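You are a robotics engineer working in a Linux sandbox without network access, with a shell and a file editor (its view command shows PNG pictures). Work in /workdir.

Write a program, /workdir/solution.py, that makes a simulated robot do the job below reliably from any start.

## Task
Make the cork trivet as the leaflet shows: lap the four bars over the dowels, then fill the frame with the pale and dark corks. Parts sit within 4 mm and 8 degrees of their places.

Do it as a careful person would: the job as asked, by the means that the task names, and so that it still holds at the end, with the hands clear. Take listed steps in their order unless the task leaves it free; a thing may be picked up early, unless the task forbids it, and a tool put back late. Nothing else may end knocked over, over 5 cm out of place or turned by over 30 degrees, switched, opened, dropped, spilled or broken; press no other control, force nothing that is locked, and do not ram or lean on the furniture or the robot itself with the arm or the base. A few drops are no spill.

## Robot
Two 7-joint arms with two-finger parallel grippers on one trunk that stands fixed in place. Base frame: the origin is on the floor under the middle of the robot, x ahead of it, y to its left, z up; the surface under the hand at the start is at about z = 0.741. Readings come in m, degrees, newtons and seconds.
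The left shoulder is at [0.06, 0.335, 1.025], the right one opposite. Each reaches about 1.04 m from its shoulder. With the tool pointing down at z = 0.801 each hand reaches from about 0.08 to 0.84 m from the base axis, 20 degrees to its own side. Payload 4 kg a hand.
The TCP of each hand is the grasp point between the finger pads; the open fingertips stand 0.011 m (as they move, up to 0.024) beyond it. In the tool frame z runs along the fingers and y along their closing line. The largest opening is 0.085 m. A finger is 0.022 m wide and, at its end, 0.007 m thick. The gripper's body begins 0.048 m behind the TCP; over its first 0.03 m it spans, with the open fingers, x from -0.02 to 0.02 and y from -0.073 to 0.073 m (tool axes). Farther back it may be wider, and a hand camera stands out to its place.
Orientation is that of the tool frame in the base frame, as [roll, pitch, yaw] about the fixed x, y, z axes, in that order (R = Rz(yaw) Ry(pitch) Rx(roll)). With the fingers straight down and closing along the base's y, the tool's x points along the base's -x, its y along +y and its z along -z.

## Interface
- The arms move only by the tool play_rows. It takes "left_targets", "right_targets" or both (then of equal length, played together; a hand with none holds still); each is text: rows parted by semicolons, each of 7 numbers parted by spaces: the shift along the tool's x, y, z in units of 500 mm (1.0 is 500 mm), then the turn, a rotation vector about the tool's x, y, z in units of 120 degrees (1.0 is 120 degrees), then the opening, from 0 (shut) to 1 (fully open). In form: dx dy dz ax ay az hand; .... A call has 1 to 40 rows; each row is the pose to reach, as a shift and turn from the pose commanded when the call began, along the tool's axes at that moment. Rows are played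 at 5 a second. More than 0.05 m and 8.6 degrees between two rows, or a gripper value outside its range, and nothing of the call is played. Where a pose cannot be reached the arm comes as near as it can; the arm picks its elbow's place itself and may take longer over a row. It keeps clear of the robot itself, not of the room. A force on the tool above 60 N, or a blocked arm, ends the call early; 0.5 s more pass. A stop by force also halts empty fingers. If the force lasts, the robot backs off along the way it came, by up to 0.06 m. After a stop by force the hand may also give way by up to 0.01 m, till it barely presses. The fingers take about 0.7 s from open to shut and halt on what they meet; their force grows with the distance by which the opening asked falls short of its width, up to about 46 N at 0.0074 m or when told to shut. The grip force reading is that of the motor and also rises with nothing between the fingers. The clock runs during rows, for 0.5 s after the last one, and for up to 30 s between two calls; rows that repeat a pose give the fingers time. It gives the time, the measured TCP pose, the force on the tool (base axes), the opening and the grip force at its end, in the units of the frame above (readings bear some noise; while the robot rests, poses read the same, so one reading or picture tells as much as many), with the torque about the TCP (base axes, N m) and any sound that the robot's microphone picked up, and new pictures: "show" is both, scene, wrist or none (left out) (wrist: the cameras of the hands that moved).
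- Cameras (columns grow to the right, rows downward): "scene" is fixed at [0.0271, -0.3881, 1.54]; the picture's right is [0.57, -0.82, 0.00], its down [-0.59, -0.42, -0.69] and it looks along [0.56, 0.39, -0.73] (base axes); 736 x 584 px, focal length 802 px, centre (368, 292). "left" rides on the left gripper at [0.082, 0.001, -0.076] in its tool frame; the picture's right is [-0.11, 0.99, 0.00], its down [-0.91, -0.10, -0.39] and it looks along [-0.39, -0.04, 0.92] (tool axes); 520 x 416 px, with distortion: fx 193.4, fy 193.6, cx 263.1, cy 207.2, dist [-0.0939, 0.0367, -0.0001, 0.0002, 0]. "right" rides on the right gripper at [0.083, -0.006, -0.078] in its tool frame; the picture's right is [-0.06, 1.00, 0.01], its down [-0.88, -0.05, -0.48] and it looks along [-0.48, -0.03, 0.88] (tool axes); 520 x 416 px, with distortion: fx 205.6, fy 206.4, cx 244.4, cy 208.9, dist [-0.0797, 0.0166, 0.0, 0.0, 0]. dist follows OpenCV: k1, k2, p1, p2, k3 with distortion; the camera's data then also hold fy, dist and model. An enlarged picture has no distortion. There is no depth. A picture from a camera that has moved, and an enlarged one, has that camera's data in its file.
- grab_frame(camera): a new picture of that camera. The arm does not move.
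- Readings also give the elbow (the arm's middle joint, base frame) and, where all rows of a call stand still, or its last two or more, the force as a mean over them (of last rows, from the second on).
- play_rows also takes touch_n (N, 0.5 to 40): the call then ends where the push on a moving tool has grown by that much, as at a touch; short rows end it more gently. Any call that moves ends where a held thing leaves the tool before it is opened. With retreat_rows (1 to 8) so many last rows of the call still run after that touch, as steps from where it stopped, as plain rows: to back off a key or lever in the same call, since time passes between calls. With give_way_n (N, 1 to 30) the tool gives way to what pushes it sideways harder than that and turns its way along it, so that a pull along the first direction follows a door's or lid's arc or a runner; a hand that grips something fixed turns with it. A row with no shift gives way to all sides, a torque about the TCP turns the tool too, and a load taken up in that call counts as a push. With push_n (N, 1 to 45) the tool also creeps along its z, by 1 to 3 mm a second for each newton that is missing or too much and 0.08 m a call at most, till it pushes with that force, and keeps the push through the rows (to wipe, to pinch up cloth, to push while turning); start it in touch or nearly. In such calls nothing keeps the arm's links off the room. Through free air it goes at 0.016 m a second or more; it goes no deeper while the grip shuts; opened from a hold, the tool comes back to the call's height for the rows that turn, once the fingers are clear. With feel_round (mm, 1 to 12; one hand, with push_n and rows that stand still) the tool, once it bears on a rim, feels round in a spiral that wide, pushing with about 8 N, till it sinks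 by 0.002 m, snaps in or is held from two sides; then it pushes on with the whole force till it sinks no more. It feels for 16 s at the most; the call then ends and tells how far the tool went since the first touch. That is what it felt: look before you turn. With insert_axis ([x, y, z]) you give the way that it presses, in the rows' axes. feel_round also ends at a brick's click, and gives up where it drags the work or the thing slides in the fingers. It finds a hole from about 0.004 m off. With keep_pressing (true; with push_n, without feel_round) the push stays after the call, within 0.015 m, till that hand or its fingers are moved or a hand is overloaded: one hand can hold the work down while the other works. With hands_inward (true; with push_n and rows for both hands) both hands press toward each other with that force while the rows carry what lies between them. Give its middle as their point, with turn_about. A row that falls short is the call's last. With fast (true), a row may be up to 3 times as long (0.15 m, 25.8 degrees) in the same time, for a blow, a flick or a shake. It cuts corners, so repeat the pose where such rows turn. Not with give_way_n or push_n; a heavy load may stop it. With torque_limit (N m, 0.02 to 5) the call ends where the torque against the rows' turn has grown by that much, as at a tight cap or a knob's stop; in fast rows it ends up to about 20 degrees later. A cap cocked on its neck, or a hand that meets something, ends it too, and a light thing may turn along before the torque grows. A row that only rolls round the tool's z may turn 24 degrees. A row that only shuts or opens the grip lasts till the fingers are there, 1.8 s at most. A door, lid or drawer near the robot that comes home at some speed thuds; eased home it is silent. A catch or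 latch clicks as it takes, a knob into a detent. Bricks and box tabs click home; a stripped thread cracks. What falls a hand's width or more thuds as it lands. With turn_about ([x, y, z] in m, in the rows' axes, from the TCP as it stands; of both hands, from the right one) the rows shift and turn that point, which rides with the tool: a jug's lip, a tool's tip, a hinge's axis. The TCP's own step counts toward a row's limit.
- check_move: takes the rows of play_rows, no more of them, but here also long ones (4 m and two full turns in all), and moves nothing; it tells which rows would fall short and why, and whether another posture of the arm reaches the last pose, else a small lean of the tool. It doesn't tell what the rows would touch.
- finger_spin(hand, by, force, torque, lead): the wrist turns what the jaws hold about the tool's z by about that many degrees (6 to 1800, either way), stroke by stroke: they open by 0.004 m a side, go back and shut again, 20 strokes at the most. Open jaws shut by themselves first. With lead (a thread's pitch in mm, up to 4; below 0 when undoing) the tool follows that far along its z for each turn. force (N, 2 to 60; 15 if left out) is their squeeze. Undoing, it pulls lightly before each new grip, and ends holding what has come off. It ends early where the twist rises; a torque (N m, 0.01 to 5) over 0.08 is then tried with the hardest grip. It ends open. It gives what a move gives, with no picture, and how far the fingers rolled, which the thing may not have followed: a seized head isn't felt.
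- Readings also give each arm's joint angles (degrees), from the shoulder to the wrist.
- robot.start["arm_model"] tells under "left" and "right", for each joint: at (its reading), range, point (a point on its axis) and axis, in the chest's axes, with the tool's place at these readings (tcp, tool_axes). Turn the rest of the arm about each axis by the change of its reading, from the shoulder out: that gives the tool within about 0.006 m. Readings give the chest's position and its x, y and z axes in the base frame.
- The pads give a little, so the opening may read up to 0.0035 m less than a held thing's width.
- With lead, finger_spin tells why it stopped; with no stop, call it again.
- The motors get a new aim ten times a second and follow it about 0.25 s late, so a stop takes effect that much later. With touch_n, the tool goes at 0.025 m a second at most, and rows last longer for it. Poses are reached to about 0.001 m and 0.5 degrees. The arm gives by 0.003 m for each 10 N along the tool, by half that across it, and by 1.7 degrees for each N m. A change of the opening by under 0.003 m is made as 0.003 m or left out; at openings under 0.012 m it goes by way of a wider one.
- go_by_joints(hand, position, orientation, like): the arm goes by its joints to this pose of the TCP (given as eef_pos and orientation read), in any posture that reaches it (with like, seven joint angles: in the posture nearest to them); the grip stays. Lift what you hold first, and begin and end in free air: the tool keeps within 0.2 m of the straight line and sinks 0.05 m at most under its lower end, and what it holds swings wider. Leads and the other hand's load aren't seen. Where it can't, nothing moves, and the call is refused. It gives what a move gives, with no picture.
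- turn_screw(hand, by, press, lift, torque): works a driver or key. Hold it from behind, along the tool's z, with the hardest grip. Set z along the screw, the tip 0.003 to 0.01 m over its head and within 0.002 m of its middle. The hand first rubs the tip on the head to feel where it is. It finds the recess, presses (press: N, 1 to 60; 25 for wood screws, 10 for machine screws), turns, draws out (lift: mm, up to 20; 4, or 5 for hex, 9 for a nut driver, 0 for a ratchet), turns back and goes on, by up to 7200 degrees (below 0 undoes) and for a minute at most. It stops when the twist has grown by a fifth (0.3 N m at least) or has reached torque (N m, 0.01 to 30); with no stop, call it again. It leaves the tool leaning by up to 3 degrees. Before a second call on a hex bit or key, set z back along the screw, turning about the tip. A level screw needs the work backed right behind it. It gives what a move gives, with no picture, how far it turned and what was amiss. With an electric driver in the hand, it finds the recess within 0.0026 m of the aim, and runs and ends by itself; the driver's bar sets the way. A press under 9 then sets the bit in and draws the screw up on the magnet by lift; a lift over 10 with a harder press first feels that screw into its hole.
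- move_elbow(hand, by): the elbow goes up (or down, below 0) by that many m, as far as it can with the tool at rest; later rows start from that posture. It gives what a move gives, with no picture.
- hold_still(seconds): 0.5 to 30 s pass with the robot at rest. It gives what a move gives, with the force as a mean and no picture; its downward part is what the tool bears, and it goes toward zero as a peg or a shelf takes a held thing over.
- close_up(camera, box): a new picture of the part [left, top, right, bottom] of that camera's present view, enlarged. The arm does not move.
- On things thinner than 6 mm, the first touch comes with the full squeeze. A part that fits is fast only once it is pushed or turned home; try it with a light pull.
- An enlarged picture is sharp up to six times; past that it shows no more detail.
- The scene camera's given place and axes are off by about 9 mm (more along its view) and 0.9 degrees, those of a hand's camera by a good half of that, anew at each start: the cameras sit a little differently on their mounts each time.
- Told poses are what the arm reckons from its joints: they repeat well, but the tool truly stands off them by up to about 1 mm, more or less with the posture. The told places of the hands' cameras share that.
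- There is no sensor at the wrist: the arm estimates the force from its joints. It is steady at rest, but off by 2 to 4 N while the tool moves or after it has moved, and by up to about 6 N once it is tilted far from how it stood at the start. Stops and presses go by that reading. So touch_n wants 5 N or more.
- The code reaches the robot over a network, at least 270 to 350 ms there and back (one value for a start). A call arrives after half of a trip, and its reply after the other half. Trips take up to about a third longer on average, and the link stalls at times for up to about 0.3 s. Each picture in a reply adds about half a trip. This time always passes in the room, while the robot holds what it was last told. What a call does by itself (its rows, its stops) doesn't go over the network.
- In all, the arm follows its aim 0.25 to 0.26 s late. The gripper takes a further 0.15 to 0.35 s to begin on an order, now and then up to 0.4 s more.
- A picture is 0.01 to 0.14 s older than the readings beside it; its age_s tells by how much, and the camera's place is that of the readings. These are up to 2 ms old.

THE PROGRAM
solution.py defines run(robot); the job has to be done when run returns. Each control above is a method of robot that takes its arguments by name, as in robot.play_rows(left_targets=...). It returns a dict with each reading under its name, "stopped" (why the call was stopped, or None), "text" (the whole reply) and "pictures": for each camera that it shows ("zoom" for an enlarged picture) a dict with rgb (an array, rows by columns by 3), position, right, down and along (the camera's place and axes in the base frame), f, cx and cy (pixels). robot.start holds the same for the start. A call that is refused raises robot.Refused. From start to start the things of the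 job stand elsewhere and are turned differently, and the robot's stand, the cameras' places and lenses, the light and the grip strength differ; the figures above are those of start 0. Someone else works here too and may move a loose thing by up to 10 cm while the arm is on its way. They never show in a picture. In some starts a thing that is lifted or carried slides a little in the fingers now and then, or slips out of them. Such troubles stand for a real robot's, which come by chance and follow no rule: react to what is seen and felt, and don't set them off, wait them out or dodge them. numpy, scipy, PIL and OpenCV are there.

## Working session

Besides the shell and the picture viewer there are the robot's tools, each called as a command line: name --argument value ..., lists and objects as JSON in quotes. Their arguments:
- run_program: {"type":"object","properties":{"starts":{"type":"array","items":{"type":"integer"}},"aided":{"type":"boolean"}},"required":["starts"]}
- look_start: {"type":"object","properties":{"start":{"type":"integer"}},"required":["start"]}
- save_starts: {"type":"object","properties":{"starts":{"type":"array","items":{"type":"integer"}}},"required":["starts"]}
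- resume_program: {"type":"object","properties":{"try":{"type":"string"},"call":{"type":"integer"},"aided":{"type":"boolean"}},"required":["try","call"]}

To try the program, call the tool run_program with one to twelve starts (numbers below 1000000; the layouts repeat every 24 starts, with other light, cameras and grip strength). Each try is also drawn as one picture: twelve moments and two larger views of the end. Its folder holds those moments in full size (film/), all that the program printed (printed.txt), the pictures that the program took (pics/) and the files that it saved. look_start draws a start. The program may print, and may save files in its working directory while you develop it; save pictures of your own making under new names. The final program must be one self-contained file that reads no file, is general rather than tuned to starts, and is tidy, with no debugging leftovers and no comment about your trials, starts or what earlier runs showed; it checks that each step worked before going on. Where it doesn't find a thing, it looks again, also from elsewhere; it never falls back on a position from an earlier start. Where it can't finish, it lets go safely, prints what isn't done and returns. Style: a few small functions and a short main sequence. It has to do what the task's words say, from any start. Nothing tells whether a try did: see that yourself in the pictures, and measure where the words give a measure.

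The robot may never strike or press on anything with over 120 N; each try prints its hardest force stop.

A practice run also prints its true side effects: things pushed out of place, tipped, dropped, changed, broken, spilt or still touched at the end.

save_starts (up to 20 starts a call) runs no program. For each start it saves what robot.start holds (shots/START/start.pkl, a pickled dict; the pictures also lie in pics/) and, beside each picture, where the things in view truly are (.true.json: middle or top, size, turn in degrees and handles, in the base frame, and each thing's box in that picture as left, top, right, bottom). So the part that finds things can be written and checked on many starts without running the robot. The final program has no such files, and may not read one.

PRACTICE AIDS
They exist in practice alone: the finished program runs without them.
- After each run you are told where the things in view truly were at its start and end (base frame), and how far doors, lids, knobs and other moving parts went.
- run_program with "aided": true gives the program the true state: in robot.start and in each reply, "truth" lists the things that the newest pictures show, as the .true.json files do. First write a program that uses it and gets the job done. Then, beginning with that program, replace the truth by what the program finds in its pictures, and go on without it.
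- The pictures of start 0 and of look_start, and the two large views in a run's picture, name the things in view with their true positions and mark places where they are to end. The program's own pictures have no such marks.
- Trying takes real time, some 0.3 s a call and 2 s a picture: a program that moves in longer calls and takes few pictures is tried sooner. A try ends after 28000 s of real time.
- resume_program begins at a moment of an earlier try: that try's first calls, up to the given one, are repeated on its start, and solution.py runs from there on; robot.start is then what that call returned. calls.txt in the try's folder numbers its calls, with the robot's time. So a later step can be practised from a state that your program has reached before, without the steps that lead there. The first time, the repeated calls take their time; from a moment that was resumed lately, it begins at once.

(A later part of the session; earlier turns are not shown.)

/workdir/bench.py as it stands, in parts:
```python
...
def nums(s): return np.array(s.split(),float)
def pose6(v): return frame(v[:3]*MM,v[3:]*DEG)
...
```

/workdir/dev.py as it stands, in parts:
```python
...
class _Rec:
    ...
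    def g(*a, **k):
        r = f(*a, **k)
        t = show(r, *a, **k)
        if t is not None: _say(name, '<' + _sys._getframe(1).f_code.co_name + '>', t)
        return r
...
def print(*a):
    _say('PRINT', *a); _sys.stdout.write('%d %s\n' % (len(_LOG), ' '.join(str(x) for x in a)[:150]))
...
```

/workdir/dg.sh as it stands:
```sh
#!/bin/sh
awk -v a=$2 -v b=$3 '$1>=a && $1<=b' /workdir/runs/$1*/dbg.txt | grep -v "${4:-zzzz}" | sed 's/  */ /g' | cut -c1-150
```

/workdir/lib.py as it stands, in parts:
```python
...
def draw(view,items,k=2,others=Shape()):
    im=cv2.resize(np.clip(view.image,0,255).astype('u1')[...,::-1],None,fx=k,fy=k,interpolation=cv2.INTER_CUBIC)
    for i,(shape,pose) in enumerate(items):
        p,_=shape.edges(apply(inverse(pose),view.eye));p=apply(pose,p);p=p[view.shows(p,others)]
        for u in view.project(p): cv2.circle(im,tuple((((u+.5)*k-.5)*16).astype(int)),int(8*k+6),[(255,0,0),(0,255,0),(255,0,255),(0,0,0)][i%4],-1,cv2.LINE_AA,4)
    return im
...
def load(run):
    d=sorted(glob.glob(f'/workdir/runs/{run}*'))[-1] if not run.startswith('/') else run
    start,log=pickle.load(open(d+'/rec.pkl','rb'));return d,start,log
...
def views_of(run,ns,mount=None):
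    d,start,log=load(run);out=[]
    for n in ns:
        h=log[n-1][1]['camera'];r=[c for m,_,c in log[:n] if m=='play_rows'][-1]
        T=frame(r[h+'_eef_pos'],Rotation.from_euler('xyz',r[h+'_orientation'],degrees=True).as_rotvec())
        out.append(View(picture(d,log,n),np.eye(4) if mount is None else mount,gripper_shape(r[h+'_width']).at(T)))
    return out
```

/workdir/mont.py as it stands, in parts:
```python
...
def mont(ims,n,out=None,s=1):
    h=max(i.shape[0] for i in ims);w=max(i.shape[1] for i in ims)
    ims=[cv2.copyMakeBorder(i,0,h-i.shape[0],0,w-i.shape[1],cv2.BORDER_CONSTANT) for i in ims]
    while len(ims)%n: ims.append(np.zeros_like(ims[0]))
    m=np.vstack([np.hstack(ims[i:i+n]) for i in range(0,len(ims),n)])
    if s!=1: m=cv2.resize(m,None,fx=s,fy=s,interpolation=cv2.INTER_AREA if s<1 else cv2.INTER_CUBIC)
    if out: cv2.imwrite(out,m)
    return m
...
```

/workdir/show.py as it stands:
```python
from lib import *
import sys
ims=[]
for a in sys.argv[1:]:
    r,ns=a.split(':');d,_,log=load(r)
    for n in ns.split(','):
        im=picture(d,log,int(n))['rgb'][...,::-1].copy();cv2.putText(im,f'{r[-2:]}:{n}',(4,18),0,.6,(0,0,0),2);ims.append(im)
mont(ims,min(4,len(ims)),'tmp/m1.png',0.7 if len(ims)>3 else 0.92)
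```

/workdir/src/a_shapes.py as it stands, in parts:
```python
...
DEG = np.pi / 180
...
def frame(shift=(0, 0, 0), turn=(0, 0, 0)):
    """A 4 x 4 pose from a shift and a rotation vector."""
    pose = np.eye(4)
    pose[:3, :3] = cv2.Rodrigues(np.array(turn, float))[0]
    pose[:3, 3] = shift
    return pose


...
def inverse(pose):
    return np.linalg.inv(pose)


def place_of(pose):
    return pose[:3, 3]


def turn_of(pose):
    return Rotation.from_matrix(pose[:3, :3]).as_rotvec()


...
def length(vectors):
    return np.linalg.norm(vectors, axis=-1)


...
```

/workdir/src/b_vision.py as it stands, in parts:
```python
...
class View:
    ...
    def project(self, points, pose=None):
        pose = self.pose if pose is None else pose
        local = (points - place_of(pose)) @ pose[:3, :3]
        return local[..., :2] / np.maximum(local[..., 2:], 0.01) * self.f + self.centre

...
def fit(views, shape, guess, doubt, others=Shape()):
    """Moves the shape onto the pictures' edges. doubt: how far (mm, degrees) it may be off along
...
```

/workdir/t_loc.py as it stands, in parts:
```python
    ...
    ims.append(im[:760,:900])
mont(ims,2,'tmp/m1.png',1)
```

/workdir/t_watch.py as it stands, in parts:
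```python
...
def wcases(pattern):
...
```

run_program --starts '[107,120,121,123,125,127,128,130,131,147,149,151]' --aided true

```text
start 107: the program ran to its end; ended at 816 s after 349 calls; force stops 0; side effects: none; picture: runs/024_start107/film.png
truly, at the start (base frame, m): trivet base middle [0.626, 0.128, 0.752], turned -78.0 degrees; teal frame bar middle [0.49, 0.317, 0.749], turned -102.0 degrees; teal frame bar middle [0.608, 0.332, 0.749], turned -83.0 degrees; red frame bar middle [0.564, 0.322, 0.749], turned 88.0 degrees; red frame bar middle [0.693, 0.319, 0.749], turned 89.0 degrees; pale cork middle [0.565, -0.021, 0.752], turned -78.0 degrees; pale cork middle [0.643, -0.097, 0.752], turned 102.0 degrees; dark cork middle [0.742, 0.016, 0.752], turned -78.0 degrees; dark cork middle [0.701, -0.085, 0.752], turned 102.0 degrees; pale cork middle [0.683, 0.004, 0.752], turned -78.0 degrees; pale cork middle [0.76, -0.073, 0.752], turned 102.0 degrees; dark cork middle [0.624, -0.009, 0.752], turned -78.0 degrees; dark cork middle [0.581, -0.098, 0.752], turned 104.0 degrees; green poster colour jar middle [0.57, 0.461, 0.757], turned -96.0 degrees; project board middle [0.626, 0.128, 0.739], turned -78.0 degrees; black poster colour jar middle [0.558, 0.532, 0.757], turned -93.0 degrees
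truly, at the end (base frame, m): trivet base middle [0.627, 0.126, 0.752], turned -78.0 degrees; teal frame bar middle [0.568, 0.114, 0.755], turned -79.0 degrees; teal frame bar middle [0.687, 0.139, 0.755], turned -78.0 degrees; red frame bar middle [0.615, 0.186, 0.755], turned 11.0 degrees; red frame bar middle [0.64, 0.067, 0.755], turned 11.0 degrees; pale cork middle [0.673, 0.108, 0.758], turned -78.0 degrees; pale cork middle [0.609, 0.15, 0.758], turned 102.0 degrees; dark cork middle [0.604, 0.108, 0.758], turned -168.0 degrees; dark cork middle [0.609, 0.082, 0.758], turned 12.0 degrees; pale cork middle [0.646, 0.103, 0.758], turned -78.0 degrees; pale cork middle [0.582, 0.144, 0.758], turned 101.0 degrees; dark cork middle [0.651, 0.144, 0.758], turned -169.0 degrees; dark cork middle [0.645, 0.172, 0.758], turned -169.0 degrees; green poster colour jar middle [0.57, 0.461, 0.757], turned -96.0 degrees; paint caddy middle [0.422, 0.542, 0.747], turned -77.0 degrees; black poster colour jar middle [0.558, 0.532, 0.757], turned -93.0 degrees
349 The trivet is complete.

start 120: the program ran to its end; ended at 832 s after 347 calls; force stops 0; side effects: none; picture: runs/024_start120/film.png
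truly, at the start (base frame, m): trivet base middle [0.614, -0.06, 0.759], turned -101.0 degrees; teal frame bar middle [0.571, 0.13, 0.756], turned -116.0 degrees; teal frame bar middle [0.734, 0.118, 0.756], turned 76.0 degrees; red frame bar middle [0.626, 0.133, 0.756], turned 67.0 degrees; red frame bar middle [0.688, 0.123, 0.756], turned -114.0 degrees; pale cork middle [0.505, -0.172, 0.759], turned -101.0 degrees; pale cork middle [0.488, -0.259, 0.759], turned 79.0 degrees; dark cork middle [0.675, -0.204, 0.759], turned 79.0 degrees; dark cork middle [0.602, -0.281, 0.759], turned 79.0 degrees; pale cork middle [0.618, -0.194, 0.759], turned -101.0 degrees; pale cork middle [0.658, -0.292, 0.759], turned 79.0 degrees; dark cork middle [0.562, -0.183, 0.759], turned -101.0 degrees; dark cork middle [0.545, -0.27, 0.759], turned 79.0 degrees; towel middle [0.616, -0.485, 0.766], its own corners [[0.508, -0.473, 0.746], [0.591, -0.532, 0.746], [0.748, -0.457, 0.76], [0.646, -0.524, 0.799]], 18% lying open; project board middle [0.614, -0.06, 0.745], turned -101.0 degrees; steel tray middle [0.591, -0.507, 0.751], turned -98.0 degrees
truly, at the end (base frame, m): trivet base middle [0.615, -0.061, 0.759], turned -101.0 degrees; teal frame bar middle [0.677, -0.073, 0.762], turned -101.0 degrees; teal frame bar middle [0.552, -0.05, 0.762], turned 80.0 degrees; red frame bar middle [0.603, -0.123, 0.762], turned -11.0 degrees; red frame bar middle [0.626, 0.001, 0.762], turned 169.0 degrees; pale cork middle [0.578, -0.027, 0.765], turned -100.0 degrees; pale cork middle [0.652, -0.096, 0.765], turned 79.0 degrees; dark cork middle [0.644, -0.052, 0.765], turned -11.0 degrees; dark cork middle [0.579, -0.098, 0.765], turned -11.0 degrees; pale cork middle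 [0.624, -0.09, 0.765], turned -101.0 degrees; pale cork middle [0.607, -0.03, 0.765], turned 80.0 degrees; dark cork middle [0.584, -0.07, 0.765], turned 169.0 degrees; dark cork middle [0.65, -0.024, 0.765], turned -11.0 degrees; paint caddy middle [0.608, 0.394, 0.753], turned -91.0 degrees; towel middle [0.616, -0.485, 0.766], its own corners [[0.508, -0.473, 0.746], [0.591, -0.532, 0.746], [0.748, -0.457, 0.76], [0.646, -0.524, 0.799]], 18% lying open; steel tray middle [0.591, -0.507, 0.751], turned -98.0 degrees
347 The trivet is complete.

start 121: the program ran to its end; ended at 786 s after 347 calls; force stops 0; side effects: none; picture: runs/024_start121/film.png
truly, at the start (base frame, m): trivet base middle [0.635, 0.057, 0.752], turned -91.0 degrees; teal frame bar middle [0.535, 0.232, 0.749], turned 99.0 degrees; teal frame bar middle [0.737, 0.203, 0.749], turned 81.0 degrees; red frame bar middle [0.579, 0.224, 0.749], turned 110.0 degrees; red frame bar middle [0.671, 0.239, 0.749], turned 108.0 degrees; pale cork middle [0.536, -0.058, 0.752], turned -91.0 degrees; pale cork middle [0.597, -0.14, 0.752], turned -91.0 degrees; dark cork middle [0.726, -0.063, 0.752], turned -91.0 degrees; dark cork middle [0.662, -0.156, 0.752], turned 86.0 degrees; pale cork middle [0.663, -0.062, 0.752], turned -91.0 degrees; pale cork middle [0.724, -0.144, 0.752], turned -91.0 degrees; dark cork middle [0.599, -0.06, 0.752], turned -91.0 degrees; dark cork middle [0.537, -0.126, 0.752], turned 81.0 degrees; towel middle [0.686, -0.393, 0.762], its own corners [[0.559, -0.39, 0.74], [0.658, -0.427, 0.74], [0.806, -0.343, 0.736], [0.732, -0.43, 0.77]], 18% lying open; steel tray middle [0.651, -0.41, 0.745], turned -90.0 degrees; project board middle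 [0.635, 0.057, 0.74], turned -91.0 degrees
truly, at the end (base frame, m): trivet base middle [0.635, 0.056, 0.752], turned -92.0 degrees; teal frame bar middle [0.693, 0.054, 0.755], turned 88.0 degrees; teal frame bar middle [0.578, 0.057, 0.755], turned 88.0 degrees; red frame bar middle [0.637, 0.114, 0.755], turned -2.0 degrees; red frame bar middle [0.633, -0.001, 0.755], turned -2.0 degrees; pale cork middle [0.624, 0.081, 0.758], turned -92.0 degrees; pale cork middle [0.646, 0.03, 0.758], turned -92.0 degrees; dark cork middle [0.609, 0.045, 0.758], turned 178.0 degrees; dark cork middle [0.661, 0.068, 0.757], turned -2.0 degrees; pale cork middle [0.597, 0.083, 0.758], turned -92.0 degrees; pale cork middle [0.673, 0.029, 0.758], turned -92.0 degrees; dark cork middle [0.609, 0.019, 0.758], turned 178.0 degrees; dark cork middle [0.661, 0.094, 0.758], turned -2.0 degrees; paint caddy middle [0.511, 0.465, 0.748], turned -137.0 degrees; black poster colour jar middle [0.642, 0.45, 0.758], turned -106.0 degrees; steel tray middle [0.651, -0.41, 0.745], turned -90.0 degrees
347 The trivet is complete.

start 123: the program ran to its end; ended at 1687 s after 703 calls; force stops 0; side effects: none; picture: runs/024_start123/film.png
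truly, at the start (base frame, m): trivet base middle [0.707, 0.029, 0.767], turned -108.0 degrees; teal frame bar middle [0.688, 0.227, 0.764], turned -97.0 degrees; teal frame bar middle [0.791, 0.191, 0.764], turned -108.0 degrees; red frame bar middle [0.748, 0.211, 0.764], turned 72.0 degrees; red frame bar middle [0.841, 0.179, 0.764], turned 70.0 degrees; pale cork middle [0.584, -0.066, 0.767], turned -108.0 degrees; pale cork middle [0.669, -0.186, 0.767], turned 72.0 degrees; dark cork middle [0.725, -0.204, 0.767], turned -108.0 degrees; dark cork middle [0.613, -0.167, 0.767], turned 72.0 degrees; pale cork middle [0.696, -0.103, 0.767], turned -108.0 degrees; pale cork middle [0.753, -0.121, 0.767], turned -108.0 degrees; dark cork middle [0.64, -0.084, 0.767], turned -108.0 degrees; dark cork middle [0.532, -0.161, 0.767], turned 89.0 degrees
truly, at the end (base frame, m): trivet base middle [0.714, 0.025, 0.767], turned -105.0 degrees; teal frame bar middle [0.773, 0.01, 0.77], turned -105.0 degrees; teal frame bar middle [0.655, 0.041, 0.77], turned -105.0 degrees; red frame bar middle [0.73, 0.084, 0.77], turned -15.0 degrees; red frame bar middle [0.699, -0.034, 0.77], turned -15.0 degrees; pale cork middle [0.721, -0.005, 0.773], turned -105.0 degrees; pale cork middle [0.747, -0.012, 0.773], turned 75.0 degrees; dark cork middle [0.743, 0.032, 0.773], turned 165.0 degrees; dark cork middle [0.677, -0.008, 0.773], turned -15.0 degrees; pale cork middle [0.683, 0.061, 0.773], turned -105.0 degrees; pale cork middle [0.707, 0.054, 0.773], turned -105.0 degrees; dark cork middle [0.685, 0.019, 0.773], turned 165.0 degrees; dark cork middle [0.751, 0.058, 0.773], turned -15.0 degrees; towel middle [0.644, -0.382, 0.773], its own corners [[0.53, -0.361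, 0.754], [0.614, -0.421, 0.754], [0.766, -0.36, 0.761], [0.677, -0.432, 0.781]], 18% lying open; steel tray middle [0.618, -0.402, 0.759], turned -103.0 degrees; paint caddy middle [0.7, 0.513, 0.762], turned -105.0 degrees
137 the red part lies badly in the fingers
168 the red part lies badly in the fingers
235 the red part won't go into its place
303 the red part won't go into its place
370 the red part won't go into its place
397 the red part lies badly in the fingers
450 the red part lies badly in the fingers
703 The trivet is complete.

start 125: the program ran to its end; ended at 869 s after 365 calls; force stops 0; side effects: none; picture: runs/024_start125/film.png
truly, at the start (base frame, m): trivet base middle [0.635, -0.058, 0.75], turned -103.0 degrees; teal frame bar middle [0.569, 0.139, 0.747], turned 55.0 degrees; teal frame bar middle [0.705, 0.106, 0.747], turned -103.0 degrees; red frame bar middle [0.642, 0.12, 0.747], turned -103.0 degrees; red frame bar middle [0.765, 0.109, 0.747], turned 69.0 degrees; pale cork middle [0.511, -0.159, 0.75], turned -103.0 degrees; pale cork middle [0.556, -0.256, 0.75], turned -103.0 degrees; dark cork middle [0.701, -0.201, 0.75], turned -103.0 degrees; dark cork middle [0.619, -0.27, 0.75], turned -103.0 degrees; pale cork middle [0.638, -0.187, 0.75], turned -103.0 degrees; pale cork middle [0.686, -0.276, 0.75], turned 80.0 degrees; dark cork middle [0.575, -0.173, 0.75], turned -103.0 degrees; dark cork middle [0.493, -0.242, 0.75], turned -103.0 degrees; towel middle [0.622, -0.475, 0.759], its own corners [[0.504, -0.459, 0.738], [0.597, -0.508, 0.738], [0.742, -0.426, 0.742], [0.638, -0.434, 0.784]], 18% lying open; steel tray middle [0.589, -0.49, 0.743], turned -98.0 degrees; project board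 middle [0.635, -0.058, 0.738], turned -103.0 degrees
truly, at the end (base frame, m): trivet base middle [0.636, -0.057, 0.75], turned -102.0 degrees; teal frame bar middle [0.692, -0.069, 0.753], turned 78.0 degrees; teal frame bar middle [0.58, -0.046, 0.753], turned -102.0 degrees; red frame bar middle [0.648, -0.002, 0.753], turned 168.0 degrees; red frame bar middle [0.625, -0.113, 0.753], turned -12.0 degrees; pale cork middle [0.63, -0.03, 0.756], turned -102.0 degrees; pale cork middle [0.667, -0.089, 0.756], turned -102.0 degrees; dark cork middle [0.604, -0.09, 0.756], turned 168.0 degrees; dark cork middle [0.668, -0.026, 0.756], turned 168.0 degrees; pale cork middle [0.604, -0.026, 0.756], turned -101.0 degrees; pale cork middle [0.643, -0.084, 0.756], turned 78.0 degrees; dark cork middle [0.61, -0.064, 0.756], turned 168.0 degrees; dark cork middle [0.663, -0.051, 0.756], turned 168.0 degrees; paint caddy middle [0.585, 0.42, 0.747], turned -55.0 degrees; towel middle [0.622, -0.475, 0.759], its own corners [[0.504, -0.459, 0.738], [0.597, -0.508, 0.738], [0.742, -0.426, 0.742], [0.638, -0.434, 0.784]], 18% lying open; steel tray middle [0.589, -0.49, 0.743], turned -98.0 degrees
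128 the left arm stopped in row 6 (left hand): the held thing left the tool; the commanded pose is now the measured one
365 The trivet is complete.

start 127: the program ran to its end; ended at 876 s after 372 calls; force stops 0; side effects: none; picture: runs/024_start127/film.png
truly, at the start (base frame, m): trivet base middle [0.676, 0.021, 0.751], turned -103.0 degrees; teal frame bar middle [0.616, 0.215, 0.748], turned 66.0 degrees; teal frame bar middle [0.74, 0.185, 0.748], turned 79.0 degrees; red frame bar middle [0.688, 0.202, 0.748], turned -120.0 degrees; red frame bar middle [0.804, 0.136, 0.748], turned -124.0 degrees; pale cork middle [0.562, -0.076, 0.751], turned -103.0 degrees; pale cork middle [0.603, -0.168, 0.751], turned -103.0 degrees; dark cork middle [0.736, -0.115, 0.751], turned -103.0 degrees; dark cork middle [0.66, -0.181, 0.751], turned -103.0 degrees; pale cork middle [0.678, -0.102, 0.751], turned -103.0 degrees; pale cork middle [0.717, -0.201, 0.751], turned 74.0 degrees; dark cork middle [0.62, -0.089, 0.751], turned -103.0 degrees; dark cork middle [0.545, -0.155, 0.751], turned -103.0 degrees
truly, at the end (base frame, m): trivet base middle [0.676, 0.021, 0.751], turned -102.0 degrees; teal frame bar middle [0.73, 0.01, 0.754], turned 78.0 degrees; teal frame bar middle [0.621, 0.033, 0.754], turned 78.0 degrees; red frame bar middle [0.687, 0.076, 0.754], turned 168.0 degrees; red frame bar middle [0.664, -0.034, 0.754], turned 168.0 degrees; pale cork middle [0.683, -0.005, 0.756], turned -102.0 degrees; pale cork middle [0.644, 0.053, 0.756], turned -102.0 degrees; dark cork middle [0.703, 0.027, 0.756], turned 168.0 degrees; dark cork middle [0.708, 0.051, 0.756], turned 168.0 degrees; pale cork middle [0.67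, 0.048, 0.757], turned -102.0 degrees; pale cork middle [0.706, -0.01, 0.756], turned 78.0 degrees; dark cork middle [0.649, 0.015, 0.756], turned 168.0 degrees; dark cork middle [0.644, -0.01, 0.756], turned 167.0 degrees; towel middle [0.644, -0.411, 0.758], its own corners [[0.527, -0.384, 0.739], [0.609, -0.446, 0.739], [0.776, -0.395, 0.745], [0.682, -0.456, 0.763]], 19% lying open; steel tray middle [0.614, -0.427, 0.744], turned -103.0 degrees; paint caddy middle [0.686, 0.441, 0.748], turned -109.0 degrees
45 the right arm stopped in row 5 (right hand): the held thing left the tool; the commanded pose is now the measured one
372 The trivet is complete.

start 128: the program ran to its end; ended at 799 s after 347 calls; force stops 0; side effects: none; picture: runs/024_start128/film.png
truly, at the start (base frame, m): trivet base middle [0.609, 0.053, 0.756], turned -96.0 degrees; teal frame bar middle [0.536, 0.25, 0.753], turned 69.0 degrees; teal frame bar middle [0.648, 0.239, 0.753], turned -94.0 degrees; red frame bar middle [0.596, 0.239, 0.753], turned -97.0 degrees; red frame bar middle [0.723, 0.197, 0.753], turned -83.0 degrees; pale cork middle [0.499, -0.059, 0.756], turned -96.0 degrees; pale cork middle [0.554, -0.148, 0.756], turned -96.0 degrees; dark cork middle [0.691, -0.079, 0.756], turned -96.0 degrees; dark cork middle [0.619, -0.155, 0.756], turned -96.0 degrees; pale cork middle [0.627, -0.072, 0.756], turned -96.0 degrees; pale cork middle [0.683, -0.161, 0.756], turned -96.0 degrees; dark cork middle [0.563, -0.065, 0.756], turned -96.0 degrees; dark cork middle [0.49, -0.141, 0.756], turned -96.0 degrees; project board middle [0.609, 0.053, 0.743], turned -96.0 degrees
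truly, at the end (base frame, m): trivet base middle [0.61, 0.053, 0.756], turned -96.0 degrees; teal frame bar middle [0.552, 0.059, 0.759], turned 84.0 degrees; teal frame bar middle [0.669, 0.047, 0.759], turned -96.0 degrees; red frame bar middle [0.617, 0.111, 0.759], turned 174.0 degrees; red frame bar middle [0.605, -0.005, 0.759], turned 174.0 degrees; pale cork middle [0.647, 0.023, 0.761], turned -96.0 degrees; pale cork middle [0.573, 0.082, 0.761], turned -96.0 degrees; dark cork middle [0.637, 0.063, 0.761], turned 174.0 degrees; dark cork middle [0.581, 0.017, 0.761], turned 174.0 degrees; pale cork middle [0.621, 0.027, 0.762], turned -96.0 degrees; pale cork middle [0.6, 0.079, 0.761], turned -95.0 degrees; dark cork middle [0.583, 0.042, 0.761], turned 174.0 degrees; dark cork middle [0.639, 0.089, 0.762], turned 175.0 degrees; paint caddy middle [0.532, 0.492, 0.752], turned -86.0 degrees; black poster colour jar middle [0.634, 0.475, 0.763], turned -79.0 degrees; green poster colour jar middle [0.659, 0.38, 0.763], turned -74.0 degrees
347 The trivet is complete.

start 130: the program ran to its end; ended at 820 s after 347 calls; force stops 0; side effects: none; picture: runs/024_start130/film.png
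truly, at the start (base frame, m): trivet base middle [0.611, -0.007, 0.752], turned -82.0 degrees; teal frame bar middle [0.502, 0.147, 0.749], turned -82.0 degrees; teal frame bar middle [0.616, 0.163, 0.749], turned -82.0 degrees; red frame bar middle [0.559, 0.155, 0.749], turned -82.0 degrees; red frame bar middle [0.673, 0.171, 0.749], turned -82.0 degrees; pale cork middle [0.542, -0.137, 0.752], turned -82.0 degrees; pale cork middle [0.668, -0.202, 0.752], turned -82.0 degrees; dark cork middle [0.611, -0.222, 0.752], turned -87.0 degrees; dark cork middle [0.599, -0.129, 0.752], turned -82.0 degrees; pale cork middle [0.725, -0.194, 0.752], turned -82.0 degrees; pale cork middle [0.553, -0.218, 0.752], turned 98.0 degrees; dark cork middle [0.713, -0.113, 0.752], turned -82.0 degrees; dark cork middle [0.656, -0.121, 0.752], turned -83.0 degrees; green poster colour jar middle [0.647, 0.329, 0.758], turned -81.0 degrees; project board middle [0.611, -0.007, 0.739], turned -82.0 degrees; paint caddy middle [0.539, 0.42, 0.747], turned -94.0 degrees
truly, at the end (base frame, m): trivet base middle [0.612, -0.008, 0.752], turned -82.0 degrees; teal frame bar middle [0.672, 0.001, 0.755], turned -82.0 degrees; teal frame bar middle [0.552, -0.017, 0.755], turned -82.0 degrees; red frame bar middle [0.604, 0.053, 0.755], turned -172.0 degrees; red frame bar middle [0.62, -0.068, 0.755], turned -172.0 degrees; pale cork middle [0.63, -0.032, 0.758], turned -82.0 degrees; pale cork middle [0.569, 0.013, 0.758], turned -82.0 degrees; dark cork middle [0.633, 0.035, 0.758], turned -172.0 degrees; dark cork middle [0.587, -0.026, 0.758], turned -172.0 degrees; pale cork middle [0.596, 0.017, 0.758], turned -82.0 degrees; pale cork middle [0.655, -0.028, 0.758], turned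 98.0 degrees; dark cork middle [0.592, -0.052, 0.758], turned -172.0 degrees; dark cork middle [0.637, 0.009, 0.758], turned -172.0 degrees; paint caddy middle [0.539, 0.42, 0.747], turned -94.0 degrees; purple poster colour jar middle [0.64, 0.389, 0.758], turned -95.0 degrees; green poster colour jar middle [0.647, 0.329, 0.758], turned -81.0 degrees
347 The trivet is complete.

start 131: the program ran to its end; ended at 791 s after 349 calls; force stops 0; side effects: none; picture: runs/024_start131/film.png
truly, at the start (base frame, m): trivet base middle [0.626, 0.128, 0.752], turned -78.0 degrees; teal frame bar middle [0.49, 0.317, 0.749], turned -102.0 degrees; teal frame bar middle [0.608, 0.332, 0.749], turned -83.0 degrees; red frame bar middle [0.564, 0.322, 0.749], turned 88.0 degrees; red frame bar middle [0.693, 0.319, 0.749], turned 89.0 degrees; pale cork middle [0.565, -0.021, 0.752], turned -78.0 degrees; pale cork middle [0.643, -0.097, 0.752], turned 102.0 degrees; dark cork middle [0.742, 0.016, 0.752], turned -78.0 degrees; dark cork middle [0.701, -0.085, 0.752], turned 102.0 degrees; pale cork middle [0.683, 0.004, 0.752], turned -78.0 degrees; pale cork middle [0.76, -0.073, 0.752], turned 102.0 degrees; dark cork middle [0.624, -0.009, 0.752], turned -78.0 degrees; dark cork middle [0.58, -0.098, 0.752], turned 105.0 degrees; project board middle [0.626, 0.128, 0.739], turned -78.0 degrees
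truly, at the end (base frame, m): trivet base middle [0.625, 0.127, 0.752], turned -78.0 degrees; teal frame bar middle [0.685, 0.139, 0.755], turned -78.0 degrees; teal frame bar middle [0.566, 0.114, 0.755], turned -78.0 degrees; red frame bar middle [0.612, 0.186, 0.755], turned 12.0 degrees; red frame bar middle [0.639, 0.067, 0.755], turned 12.0 degrees; pale cork middle [0.645, 0.104, 0.758], turned -78.0 degrees; pale cork middle [0.671, 0.11, 0.758], turned 102.0 degrees; dark cork middle [0.602, 0.108, 0.758], turned -167.0 degrees; dark cork middle [0.648, 0.146, 0.759], turned 12.0 degrees; pale cork middle [0.581, 0.144, 0.758], turned -78.0 degrees; pale cork middle [0.606, 0.15, 0.758], turned 102.0 degrees; dark cork middle [0.608, 0.081, 0.758], turned -168.0 degrees; dark cork middle [0.643, 0.173, 0.758], turned -168.0 degrees; green poster colour jar middle [0.57, 0.461, 0.757], turned -96.0 degrees; paint caddy middle [0.422, 0.542, 0.747], turned -77.0 degrees; black poster colour jar middle [0.558, 0.532, 0.757], turned -93.0 degrees
349 The trivet is complete.

start 147: the program ran to its end; ended at 1266 s after 554 calls; force stops 0; side effects: none; picture: runs/024_start147/film.png
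truly, at the start (base frame, m): trivet base middle [0.707, 0.029, 0.767], turned -108.0 degrees; teal frame bar middle [0.688, 0.227, 0.764], turned -97.0 degrees; teal frame bar middle [0.791, 0.191, 0.764], turned -108.0 degrees; red frame bar middle [0.748, 0.211, 0.764], turned 72.0 degrees; red frame bar middle [0.841, 0.179, 0.764], turned 70.0 degrees; pale cork middle [0.584, -0.066, 0.767], turned -108.0 degrees; pale cork middle [0.669, -0.186, 0.767], turned 72.0 degrees; dark cork middle [0.725, -0.204, 0.767], turned -108.0 degrees; dark cork middle [0.613, -0.167, 0.767], turned 72.0 degrees; pale cork middle [0.696, -0.103, 0.767], turned -108.0 degrees; pale cork middle [0.753, -0.121, 0.767], turned -108.0 degrees; dark cork middle [0.64, -0.084, 0.767], turned -108.0 degrees; dark cork middle [0.532, -0.161, 0.767], turned 89.0 degrees; towel middle [0.644, -0.382, 0.773], its own corners [[0.53, -0.361, 0.754], [0.614, -0.421, 0.754], [0.766, -0.36, 0.761], [0.677, -0.432, 0.781]], 18% lying open
truly, at the end (base frame, m): trivet base middle [0.716, 0.025, 0.767], turned -108.0 degrees; teal frame bar middle [0.774, 0.006, 0.77], turned -108.0 degrees; teal frame bar middle [0.657, 0.043, 0.77], turned -108.0 degrees; red frame bar middle [0.734, 0.083, 0.77], turned -18.0 degrees; red frame bar middle [0.696, -0.033, 0.77], turned -18.0 degrees; pale cork middle [0.721, -0.006, 0.773], turned -108.0 degrees; pale cork middle [0.686, 0.062, 0.773], turned 72.0 degrees; dark cork middle [0.677, -0.006, 0.773], turned 162.0 degrees; dark cork middle [0.753, 0.056, 0.773], turned -18.0 degrees; pale cork middle [0.745, -0.013, 0.773], turned -108.0 degrees; pale cork middle [0.712, 0.054, 0.773], turned -108.0 degrees; dark cork middle [0.686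, 0.019, 0.773], turned 162.0 degrees; dark cork middle [0.744, 0.03, 0.773], turned -18.0 degrees; towel middle [0.644, -0.382, 0.773], its own corners [[0.53, -0.361, 0.754], [0.614, -0.421, 0.754], [0.766, -0.36, 0.761], [0.677, -0.432, 0.781]], 18% lying open; steel tray middle [0.618, -0.402, 0.759], turned -103.0 degrees; paint caddy middle [0.7, 0.513, 0.762], turned -105.0 degrees
169 the red part lies badly in the fingers
235 the red part won't go into its place
302 the red part won't go into its place
554 The trivet is complete.

start 149: the program ran to its end; ended at 805 s after 356 calls; force stops 0; side effects: none; picture: runs/024_start149/film.png
truly, at the start (base frame, m): trivet base middle [0.635, -0.058, 0.75], turned -103.0 degrees; teal frame bar middle [0.569, 0.139, 0.747], turned 55.0 degrees; teal frame bar middle [0.705, 0.106, 0.747], turned -103.0 degrees; red frame bar middle [0.642, 0.12, 0.747], turned -103.0 degrees; red frame bar middle [0.765, 0.109, 0.747], turned 69.0 degrees; pale cork middle [0.511, -0.159, 0.75], turned -103.0 degrees; pale cork middle [0.556, -0.256, 0.75], turned -103.0 degrees; dark cork middle [0.701, -0.201, 0.75], turned -103.0 degrees; dark cork middle [0.619, -0.27, 0.75], turned -103.0 degrees; pale cork middle [0.638, -0.187, 0.75], turned -103.0 degrees; pale cork middle [0.686, -0.276, 0.75], turned 80.0 degrees; dark cork middle [0.575, -0.173, 0.75], turned -103.0 degrees; dark cork middle [0.493, -0.242, 0.75], turned -103.0 degrees; project board middle [0.635, -0.058, 0.738], turned -103.0 degrees; towel middle [0.622, -0.475, 0.759], its own corners [[0.504, -0.459, 0.738], [0.597, -0.508, 0.738], [0.742, -0.426, 0.742], [0.638, -0.434, 0.784]], 18% lying open; green poster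 colour jar middle [0.712, 0.266, 0.757], turned -60.0 degrees
truly, at the end (base frame, m): trivet base middle [0.636, -0.059, 0.75], turned -102.0 degrees; teal frame bar middle [0.692, -0.071, 0.753], turned 78.0 degrees; teal frame bar middle [0.581, -0.047, 0.753], turned -102.0 degrees; red frame bar middle [0.648, -0.003, 0.753], turned 168.0 degrees; red frame bar middle [0.625, -0.114, 0.753], turned -12.0 degrees; pale cork middle [0.604, -0.027, 0.756], turned -102.0 degrees; pale cork middle [0.63, -0.032, 0.756], turned -102.0 degrees; dark cork middle [0.664, -0.051, 0.756], turned 168.0 degrees; dark cork middle [0.668, -0.026, 0.756], turned 168.0 degrees; pale cork middle [0.667, -0.091, 0.756], turned -102.0 degrees; pale cork middle [0.643, -0.086, 0.756], turned 78.0 degrees; dark cork middle [0.609, -0.066, 0.756], turned 168.0 degrees; dark cork middle [0.604, -0.091, 0.756], turned 168.0 degrees; paint caddy middle [0.585, 0.42, 0.747], turned -55.0 degrees; towel middle [0.622, -0.475, 0.759], its own corners [[0.504, -0.459, 0.738], [0.597, -0.508, 0.738], [0.742, -0.426, 0.742], [0.638, -0.434, 0.784]], 18% lying open; steel tray middle [0.589, -0.49, 0.743], turned -98.0 degrees
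356 The trivet is complete.

start 151: the program ran to its end; ended at 1023 s after 438 calls; force stops 0; side effects: none; picture: runs/024_start151/film.png
truly, at the start (base frame, m): trivet base middle [0.676, 0.021, 0.751], turned -103.0 degrees; teal frame bar middle [0.616, 0.215, 0.748], turned 66.0 degrees; teal frame bar middle [0.74, 0.185, 0.748], turned 79.0 degrees; red frame bar middle [0.688, 0.202, 0.748], turned -120.0 degrees; red frame bar middle [0.804, 0.136, 0.748], turned -124.0 degrees; pale cork middle [0.562, -0.076, 0.751], turned -103.0 degrees; pale cork middle [0.603, -0.168, 0.751], turned -103.0 degrees; dark cork middle [0.736, -0.115, 0.751], turned -103.0 degrees; dark cork middle [0.66, -0.181, 0.751], turned -103.0 degrees; pale cork middle [0.678, -0.102, 0.751], turned -103.0 degrees; pale cork middle [0.717, -0.201, 0.751], turned 74.0 degrees; dark cork middle [0.62, -0.089, 0.751], turned -103.0 degrees; dark cork middle [0.545, -0.155, 0.751], turned -103.0 degrees
truly, at the end (base frame, m): trivet base middle [0.679, 0.019, 0.751], turned -102.0 degrees; teal frame bar middle [0.733, 0.008, 0.754], turned 78.0 degrees; teal frame bar middle [0.624, 0.03, 0.754], turned 78.0 degrees; red frame bar middle [0.69, 0.073, 0.754], turned 168.0 degrees; red frame bar middle [0.667, -0.036, 0.754], turned 168.0 degrees; pale cork middle [0.671, 0.045, 0.756], turned -102.0 degrees; pale cork middle [0.687, -0.008, 0.757], turned -102.0 degrees; dark cork middle [0.647, -0.013, 0.756], turned 168.0 degrees; dark cork middle [0.705, 0.025, 0.757], turned 168.0 degrees; pale cork middle [0.647, 0.05, 0.756], turned -102.0 degrees; pale cork middle [0.711, -0.013, 0.756], turned 78.0 degrees; dark cork middle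 [0.652, 0.012, 0.756], turned 169.0 degrees; dark cork middle [0.71, 0.049, 0.756], turned 168.0 degrees; towel middle [0.644, -0.411, 0.758], its own corners [[0.527, -0.384, 0.739], [0.609, -0.446, 0.739], [0.776, -0.395, 0.745], [0.682, -0.456, 0.763]], 19% lying open; steel tray middle [0.614, -0.427, 0.744], turned -103.0 degrees; paint caddy middle [0.686, 0.441, 0.748], turned -109.0 degrees
45 the right arm stopped in row 4 (right hand): the held thing left the tool; the commanded pose is now the measured one
195 the red part won't go into its place
438 The trivet is complete.
```

```bash
cd /workdir && export OMP_NUM_THREADS=1 && python ev.py 024
```

```text
024_start107 349 calls in place 12/12 max 1.3 mm 1 deg cal [('137.1', '0.80'), ('136.9', '0.86')] reviews 12 cpu ['180']
024_start120 347 calls in place 12/12 max 2.2 mm 1 deg cal [('142.5', '0.80'), ('142.2', '0.89')] reviews 12 cpu ['216']
024_start121 347 calls in place 12/12 max 1.9 mm 0 deg cal [('129.2', '0.89'), ('129.1', '0.88')] reviews 12 cpu ['159']
024_start123 703 calls in place 12/12 max 1.7 mm 0 deg cal [('137.5', '0.86'), ('137.3', '0.88')] reviews 19 cpu ['393']
    137 PRINT the red part lies badly in the fingers
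    168 PRINT the red part lies badly in the fingers
    235 PRINT the red part won't go into its place
    303 PRINT the red part won't go into its place
    370 PRINT the red part won't go into its place
    397 PRINT the red part lies badly in the fingers
    450 PRINT the red part lies badly in the fingers
024_start125 365 calls in place 12/12 max 1.6 mm 1 deg cal [('127.4', '0.90'), ('127.4', '0.86')] reviews 13 cpu ['185']
    128 PRINT the left arm stopped in row 6 (left hand): the held thing left the tool; the commanded pos
024_start127 372 calls in place 12/12 max 2.2 mm 1 deg cal [('125.1', '0.85'), ('125.3', '0.86')] reviews 13 cpu ['199']
     45 PRINT the right arm stopped in row 5 (right hand): the held thing left the tool; the commanded p
024_start128 347 calls in place 12/12 max 1.7 mm 1 deg cal [('131.6', '0.83'), ('131.4', '0.88')] reviews 12 cpu ['172']
024_start130 347 calls in place 12/12 max 1.5 mm 0 deg cal [('137.0', '0.81'), ('136.7', '0.89')] reviews 12 cpu ['172']
024_start131 349 calls in place 12/12 max 1.9 mm 1 deg cal [('136.9', '0.84'), ('136.7', '0.82')] reviews 12 cpu ['177']
024_start147 554 calls in place 12/12 max 2.3 mm 0 deg cal [('137.8', '0.85'), ('137.4', '0.84')] reviews 15 cpu ['275']
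    169 PRINT the red part lies badly in the fingers
    235 PRINT the red part won't go into its place
    302 PRINT the red part won't go into its place
024_start149 356 calls in place 12/12 max 1.6 mm 0 deg cal [('127.6', '0.86'), ('127.5', '0.89')] reviews 12 cpu ['163']
024_start151 438 calls in place 12/12 max 2.3 mm 1 deg cal [('125.1', '0.88'), ('125.5', '0.83')] reviews 14 cpu ['250']
     45 PRINT the right arm stopped in row 4 (right hand): the held thing left the tool; the commanded p
    195 PRINT the red part won't go into its place
```

```bash
cd /workdir && export OMP_NUM_THREADS=1; ./dg.sh 024_start123 120 200 'pin \|locate\|survey\|grip'; python show.py 024_start123:131,186,188,190 024_start151:146,148,150,153
```

```text
120 best_fit <close_in> 0.87 d[0. 0.4 0. 0. 0. 0.1]
122 lower <pick> short -0.0 err [-0.1 -0.5 -0. ] F [2.3, 0.1, 0.5]
126 best_fit <watch> 0.66 d[-1.1 -0.4 2.6 0.1 0.5 0. ]
128 best_fit <watch> 0.65 d[ 0. 0. 0.1 0. -0.3 0. ]
129 stopped stopped in row 11 (left hand): the force on the tool changed by as much as was asked; the 
129 lower <insert> short 18.4 err [ 0.7 -0.4 18.4] F [1.3, -0.4, 0.9]
130 best_fit <watch> 0.62 d[-6.3 -0.4 0.1 0. 2.2 -0.1]
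134 lower <lay_down> short 0.1 err [-0.3 -0.4 0.1] F [0.8, -0.4, 0.4]
137 PRINT the red part lies badly in the fingers
143 review <<lambda>> vacant [3, 4, 5, 6, 7, 8, 9, 10, 11] loose ['red', 'pale', 'pale', 'dark'] cpu 115
151 best_fit <close_in> 0.87 d[-0.3 0. 0. 0. -0.1 0.1]
153 lower <pick> short -0.6 err [ 0.2 -0.1 -0.6] F [0.9, 0.6, 0.5]
157 best_fit <watch> 0.67 d[-0.4 -0.5 2.4 0.1 0.3 0. ]
159 best_fit <watch> 0.66 d[ 0. 0.2 0.8 0. -0.2 0. ]
160 stopped stopped in row 10 (left hand): the force on the tool changed by as much as was asked; the 
160 lower <insert> short 17.9 err [ 0.4 -0.5 17.9] F [1.1, 0.4, 0.1]
161 best_fit <watch> 0.73 d[-0.9 0.2 3.9 0. -1.5 0.1]
165 lower <lay_down> short 1.2 err [0.1 0.1 1.2] F [2.2, 0.8, 2.5]
168 PRINT the red part lies badly in the fingers
174 review <<lambda>> vacant [3, 4, 5, 6, 7, 8, 9, 10, 11] loose ['red', 'pale', 'pale', 'dark'] cpu 146
183 best_fit <close_in> 0.87 d[-0.3 0.2 0.1 0. -0.4 0.2]
185 lower <pick> short -0.9 err [-0.5 -0.5 -0.9] F [0.9, 0.6, 1.3]
189 best_fit <watch> 0.70 d[ 0.2 -0.5 2.6 0.1 0.4 0. ]
191 best_fit <watch> 0.70 d[ 0.3 -0.1 0.6 0. -0.6 0. ]
192 stopped stopped in row 13 (left hand): the force on the tool changed by as much as was asked; the 
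192 lower <insert> short 13.1 err [ 0.6 -0.5 13.1] F [1.2, 0.0, 1.5]
193 best_fit <watch> 0.70 d[-0.7 0.1 0.1 0. -0.3 0. ]
196 best_fit <watch> 0.72 d[ 0. -0.2 0.4 0.1 0.3 0. ]
198 best_fit <watch> 0.71 d[-0.1 0.4 -0.1 0. 0.2 -0.1]
199 stopped stopped in row 12 (left hand): the force on the tool changed by as much as was asked; the 
199 lower <insert> short 13.8 err [ 0.3 0.2 13.8] F [0.8, -0.3, 0.8]
200 best_fit <watch> 0.76 d[-0.2 0.1 3.3 0. -0.6 0. ]Traceback (most recent call last):
  File "/workdir/show.py", line 7, in <module>
    im=picture(d,log,int(n))['rgb'][...,::-1].copy();cv2.putText(im,f'{r[-2:]}:{n}',(4,18),0,.6,(0,0,0),2);ims.append(im)
       ~~~~~~~^^^^^^^^^^^^^^
  File "/workdir/lib.py", line 21, in picture
    return dict(log[n-1][2]['pictures']['zoom'],rgb=cv2.imread(f)[...,::-1].copy())
                ~~~~~~~~~~~~~~~~~~~~~~~^^^^^^^^
KeyError: 'zoom'
```

```bash
cd /workdir && export OMP_NUM_THREADS=1 && grep -h "choose <" runs/024_start123/dbg.txt | sed -n 1,5p | sed 's/  */ /g'; cat > t_w1.py <<'EOF'
from t_watch import *
ims=[]
for a in sys.argv[1:]:
    c=[c for c in wcases(a.split(':')[0].replace('/','_start')) if c['name']==a][0]
    V=views_of(c['d'],[c['n']],c['mount']);T=c['T'];hold=inverse(T)@c['pose']
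    clamped=np.abs(hold[1,:3]);doubt=np.r_[4 - 3.3 * clamped, 0.7 + 7 * clamped * (0, 1, 1)]
    for f in (lambda *a:(0,c['pose']),lambda *a:fit(V,c['shape'],c['pose'],doubt),dense):
        s,p=f(V,c['shape'],T,hold,doubt,c['kind']);print(a,c['tilt'],'%.2f'%s,place_of(inverse(c['pose'])@p)*1e3,turn_of(inverse(c['pose'])@p)/DEG)
        im=draw(V[0],[(c['shape'],p)],2);u=V[0].project(place_of(c['pose']))*2;ims.append(cv2.getRectSubPix(im,(420,700),tuple(map(float,u))))
mont(ims,3,'tmp/m1.png',1)
EOF
sed -i "s/r'(\\\\d+) fit <watch>'/r'(\\\\d+) \\\\S*fit <watch>'/" t_watch.py; python t_w1.py 024/123:126
```

```text
 35 choose <move_part> teal insert right cost 5.4 grip 1.8 at [688.3 227. 763.3 -0.2 0.1 83.5] att [27. -3. 96.] end [ 26. -8. 108.]
 64 choose <move_part> teal insert left cost 3.2 grip 1.2 at [791.6 190.9 763.1 -1.5 -0.7 71.9] att [-3. -7. 72.] end [ 0. 0. 72.]
 91 choose <move_part> red insert left cost 1.4 grip 0.6 at [747.8 211.4 763.1 -1.3 -0.4 71.8] att [ 8. -4. 72.] end [ -3. -9. -17.]
118 choose <move_part> red insert left cost 7.4 grip 1.2 at [841. 179.5 763. -1.7 -0.8 70.3] att [ -6. -16. 70.] end [ 0. 0. -17.]
149 choose <move_part> red insert left cost 7.4 grip 1.3 at [840.1 179.3 763. -1.5 -0.7 70.4] att [ -6. -15. 70.] end [ 0. 0. -17.]
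024/123:126 17 0.00 [ 0. -0.  0.] [ 0.  0. -0.]
024/123:126 17 0.53 [ 0.06 -0.98  0.22] [ 0.14 -2.56  0.11]
024/123:126 17 0.64 [-1.71 -1.23  3.76] [ 0.19 -0.06  0.48]
```

View /workdir/tmp/m1.png

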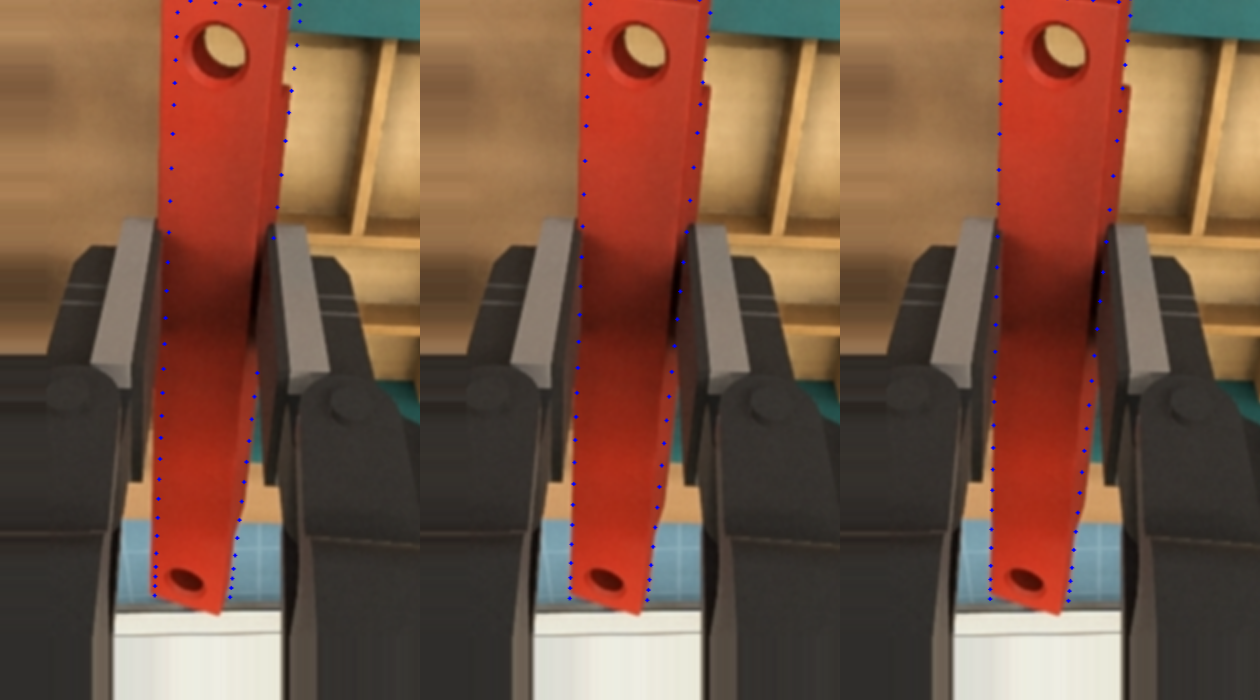

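```bash
cd /workdir && export OMP_NUM_THREADS=1 && cat > t_slant.py <<'EOF'
from bench import *
import sys
for d in sorted(glob.glob('/workdir/runs/0[12]*')):
    try: _,start,log=load(d);txt=open(d+'/dbg.txt').read()
    except Exception: continue
    if 'truth' not in start: continue
    def tool(n,h):
        r=[c for m,_,c in log[:n] if m=='play_rows'][-1]
        return frame(r[h+'_eef_pos'],Rotation.from_euler('xyz',r[h+'_orientation'],degrees=True).as_rotvec())
    for blk in txt.split('choose <')[1:]:
        m=re.match(r'\S+ (teal|red) insert (\w+) cost \S+ grip (\S+) at \[(.*?)\]',blk);g=re.findall(r'(\d+) grip <pick> ask (\S+) got (\S+)',blk);w=re.findall(r'(\d+) \S*fit <watch> (\S+)',blk)
        if not m or len(g)<2 or not w: continue
        h=m[2];T=tool(int(g[1][0]),h);P=pose6(nums(m[4]));sl=np.arcsin(T[:3,1]@P[:3,2])/DEG;n=int(w[0][0]);E=tool(n,h)
        t=min([t for t in log[n-1][2]['truth'] if t['name'].endswith('frame bar')],key=lambda t:length((t['centre']-place_of(E))*(1,1,4)))
        if abs(sl)>2 or abs(E[2,1])>0.04: print(d[-12:],n,m[1],h,'grip',m[3],'slant %.0f'%sl,'end roll %.0f'%(E[2,1]/DEG),'true tilt',t['tilt'],'dw %.1f'%(float(g[1][2])-float(g[1][1])-8),w[0][1],len(w))
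EOF
python t_slant.py
```

```text
/014_start55 125 red left grip 1.2 slant -6 end roll -0 true tilt 2 dw 0.2 0.85 3
/014_start75 71 teal left grip 1.2 slant -3 end roll -0 true tilt 1 dw 0.2 0.88 3
/014_start75 125 red left grip 1.8 slant -12 end roll 0 true tilt 2 dw 0.2 0.89 3
/017_start77 143 red left grip 0.6 slant -6 end roll -0 true tilt 1 dw 0.3 0.86 2
/018_start79 175 red left grip 1.2 slant -6 end roll -0 true tilt 1 dw 0.0 0.93 6
/020_start97 62 teal left grip 0.6 slant -6 end roll -0 true tilt 3 dw 0.5 0.89 3
/020_start99 135 teal left grip 1.8 slant -6 end roll -0 true tilt 2 dw 0.2 0.85 3
/020_start99 234 red left grip 1.8 slant -12 end roll -0 true tilt 1 dw 0.2 0.85 3
024_start123 72 teal left grip 1.2 slant -6 end roll 0 true tilt 8 dw 1.2 0.69 3
024_start123 126 red left grip 1.2 slant -15 end roll 0 true tilt 17 dw 2.2 0.66 3
024_start123 157 red left grip 1.3 slant -15 end roll 0 true tilt 15 dw 1.9 0.67 3
024_start123 189 red left grip 1.5 slant -15 end roll -3 true tilt 10 dw 1.9 0.70 18
024_start123 257 red left grip 1.9 slant -12 end roll -0 true tilt 11 dw 1.9 0.70 18
024_start123 324 red left grip 6.1 slant -12 end roll -0 true tilt 13 dw 1.5 0.67 18
024_start123 391 red left grip 2.3 slant -15 end roll -0 true tilt 16 dw 1.9 0.64 1
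024_start123 418 red left grip 3.1 slant -12 end roll 0 true tilt 14 dw 1.5 0.60 12
024_start123 473 red left grip 3.1 slant -12 end roll 0 true tilt 13 dw 1.9 0.66 6
024_start127 149 red left grip 1.2 slant -6 end roll 0 true tilt 0 dw 0.0 0.90 3
024_start147 72 teal left grip 1.2 slant -3 end roll -0 true tilt 4 dw 1.1 0.78 3
024_start147 126 red left grip 1.8 slant -12 end roll -0 true tilt 14 dw 1.8 0.67 17
024_start147 189 red left grip 1.8 slant -12 end roll 0 true tilt 14 dw 1.8 0.69 18
024_start147 256 red left grip 1.9 slant -12 end roll -0 true tilt 13 dw 1.8 0.66 18
024_start147 324 red left grip 3.0 slant -12 end roll 0 true tilt 14 dw 1.8 0.66 6
024_start149 126 red left grip 0.6 slant -3 end roll -0 true tilt 4 dw 0.8 0.88 6
024_start151 149 red left grip 1.2 slant -6 end roll -0 true tilt 7 dw 0.9 0.73 18
024_start151 215 red left grip 1.7 slant -3 end roll -0 true tilt 1 dw 0.5 0.80 3
```

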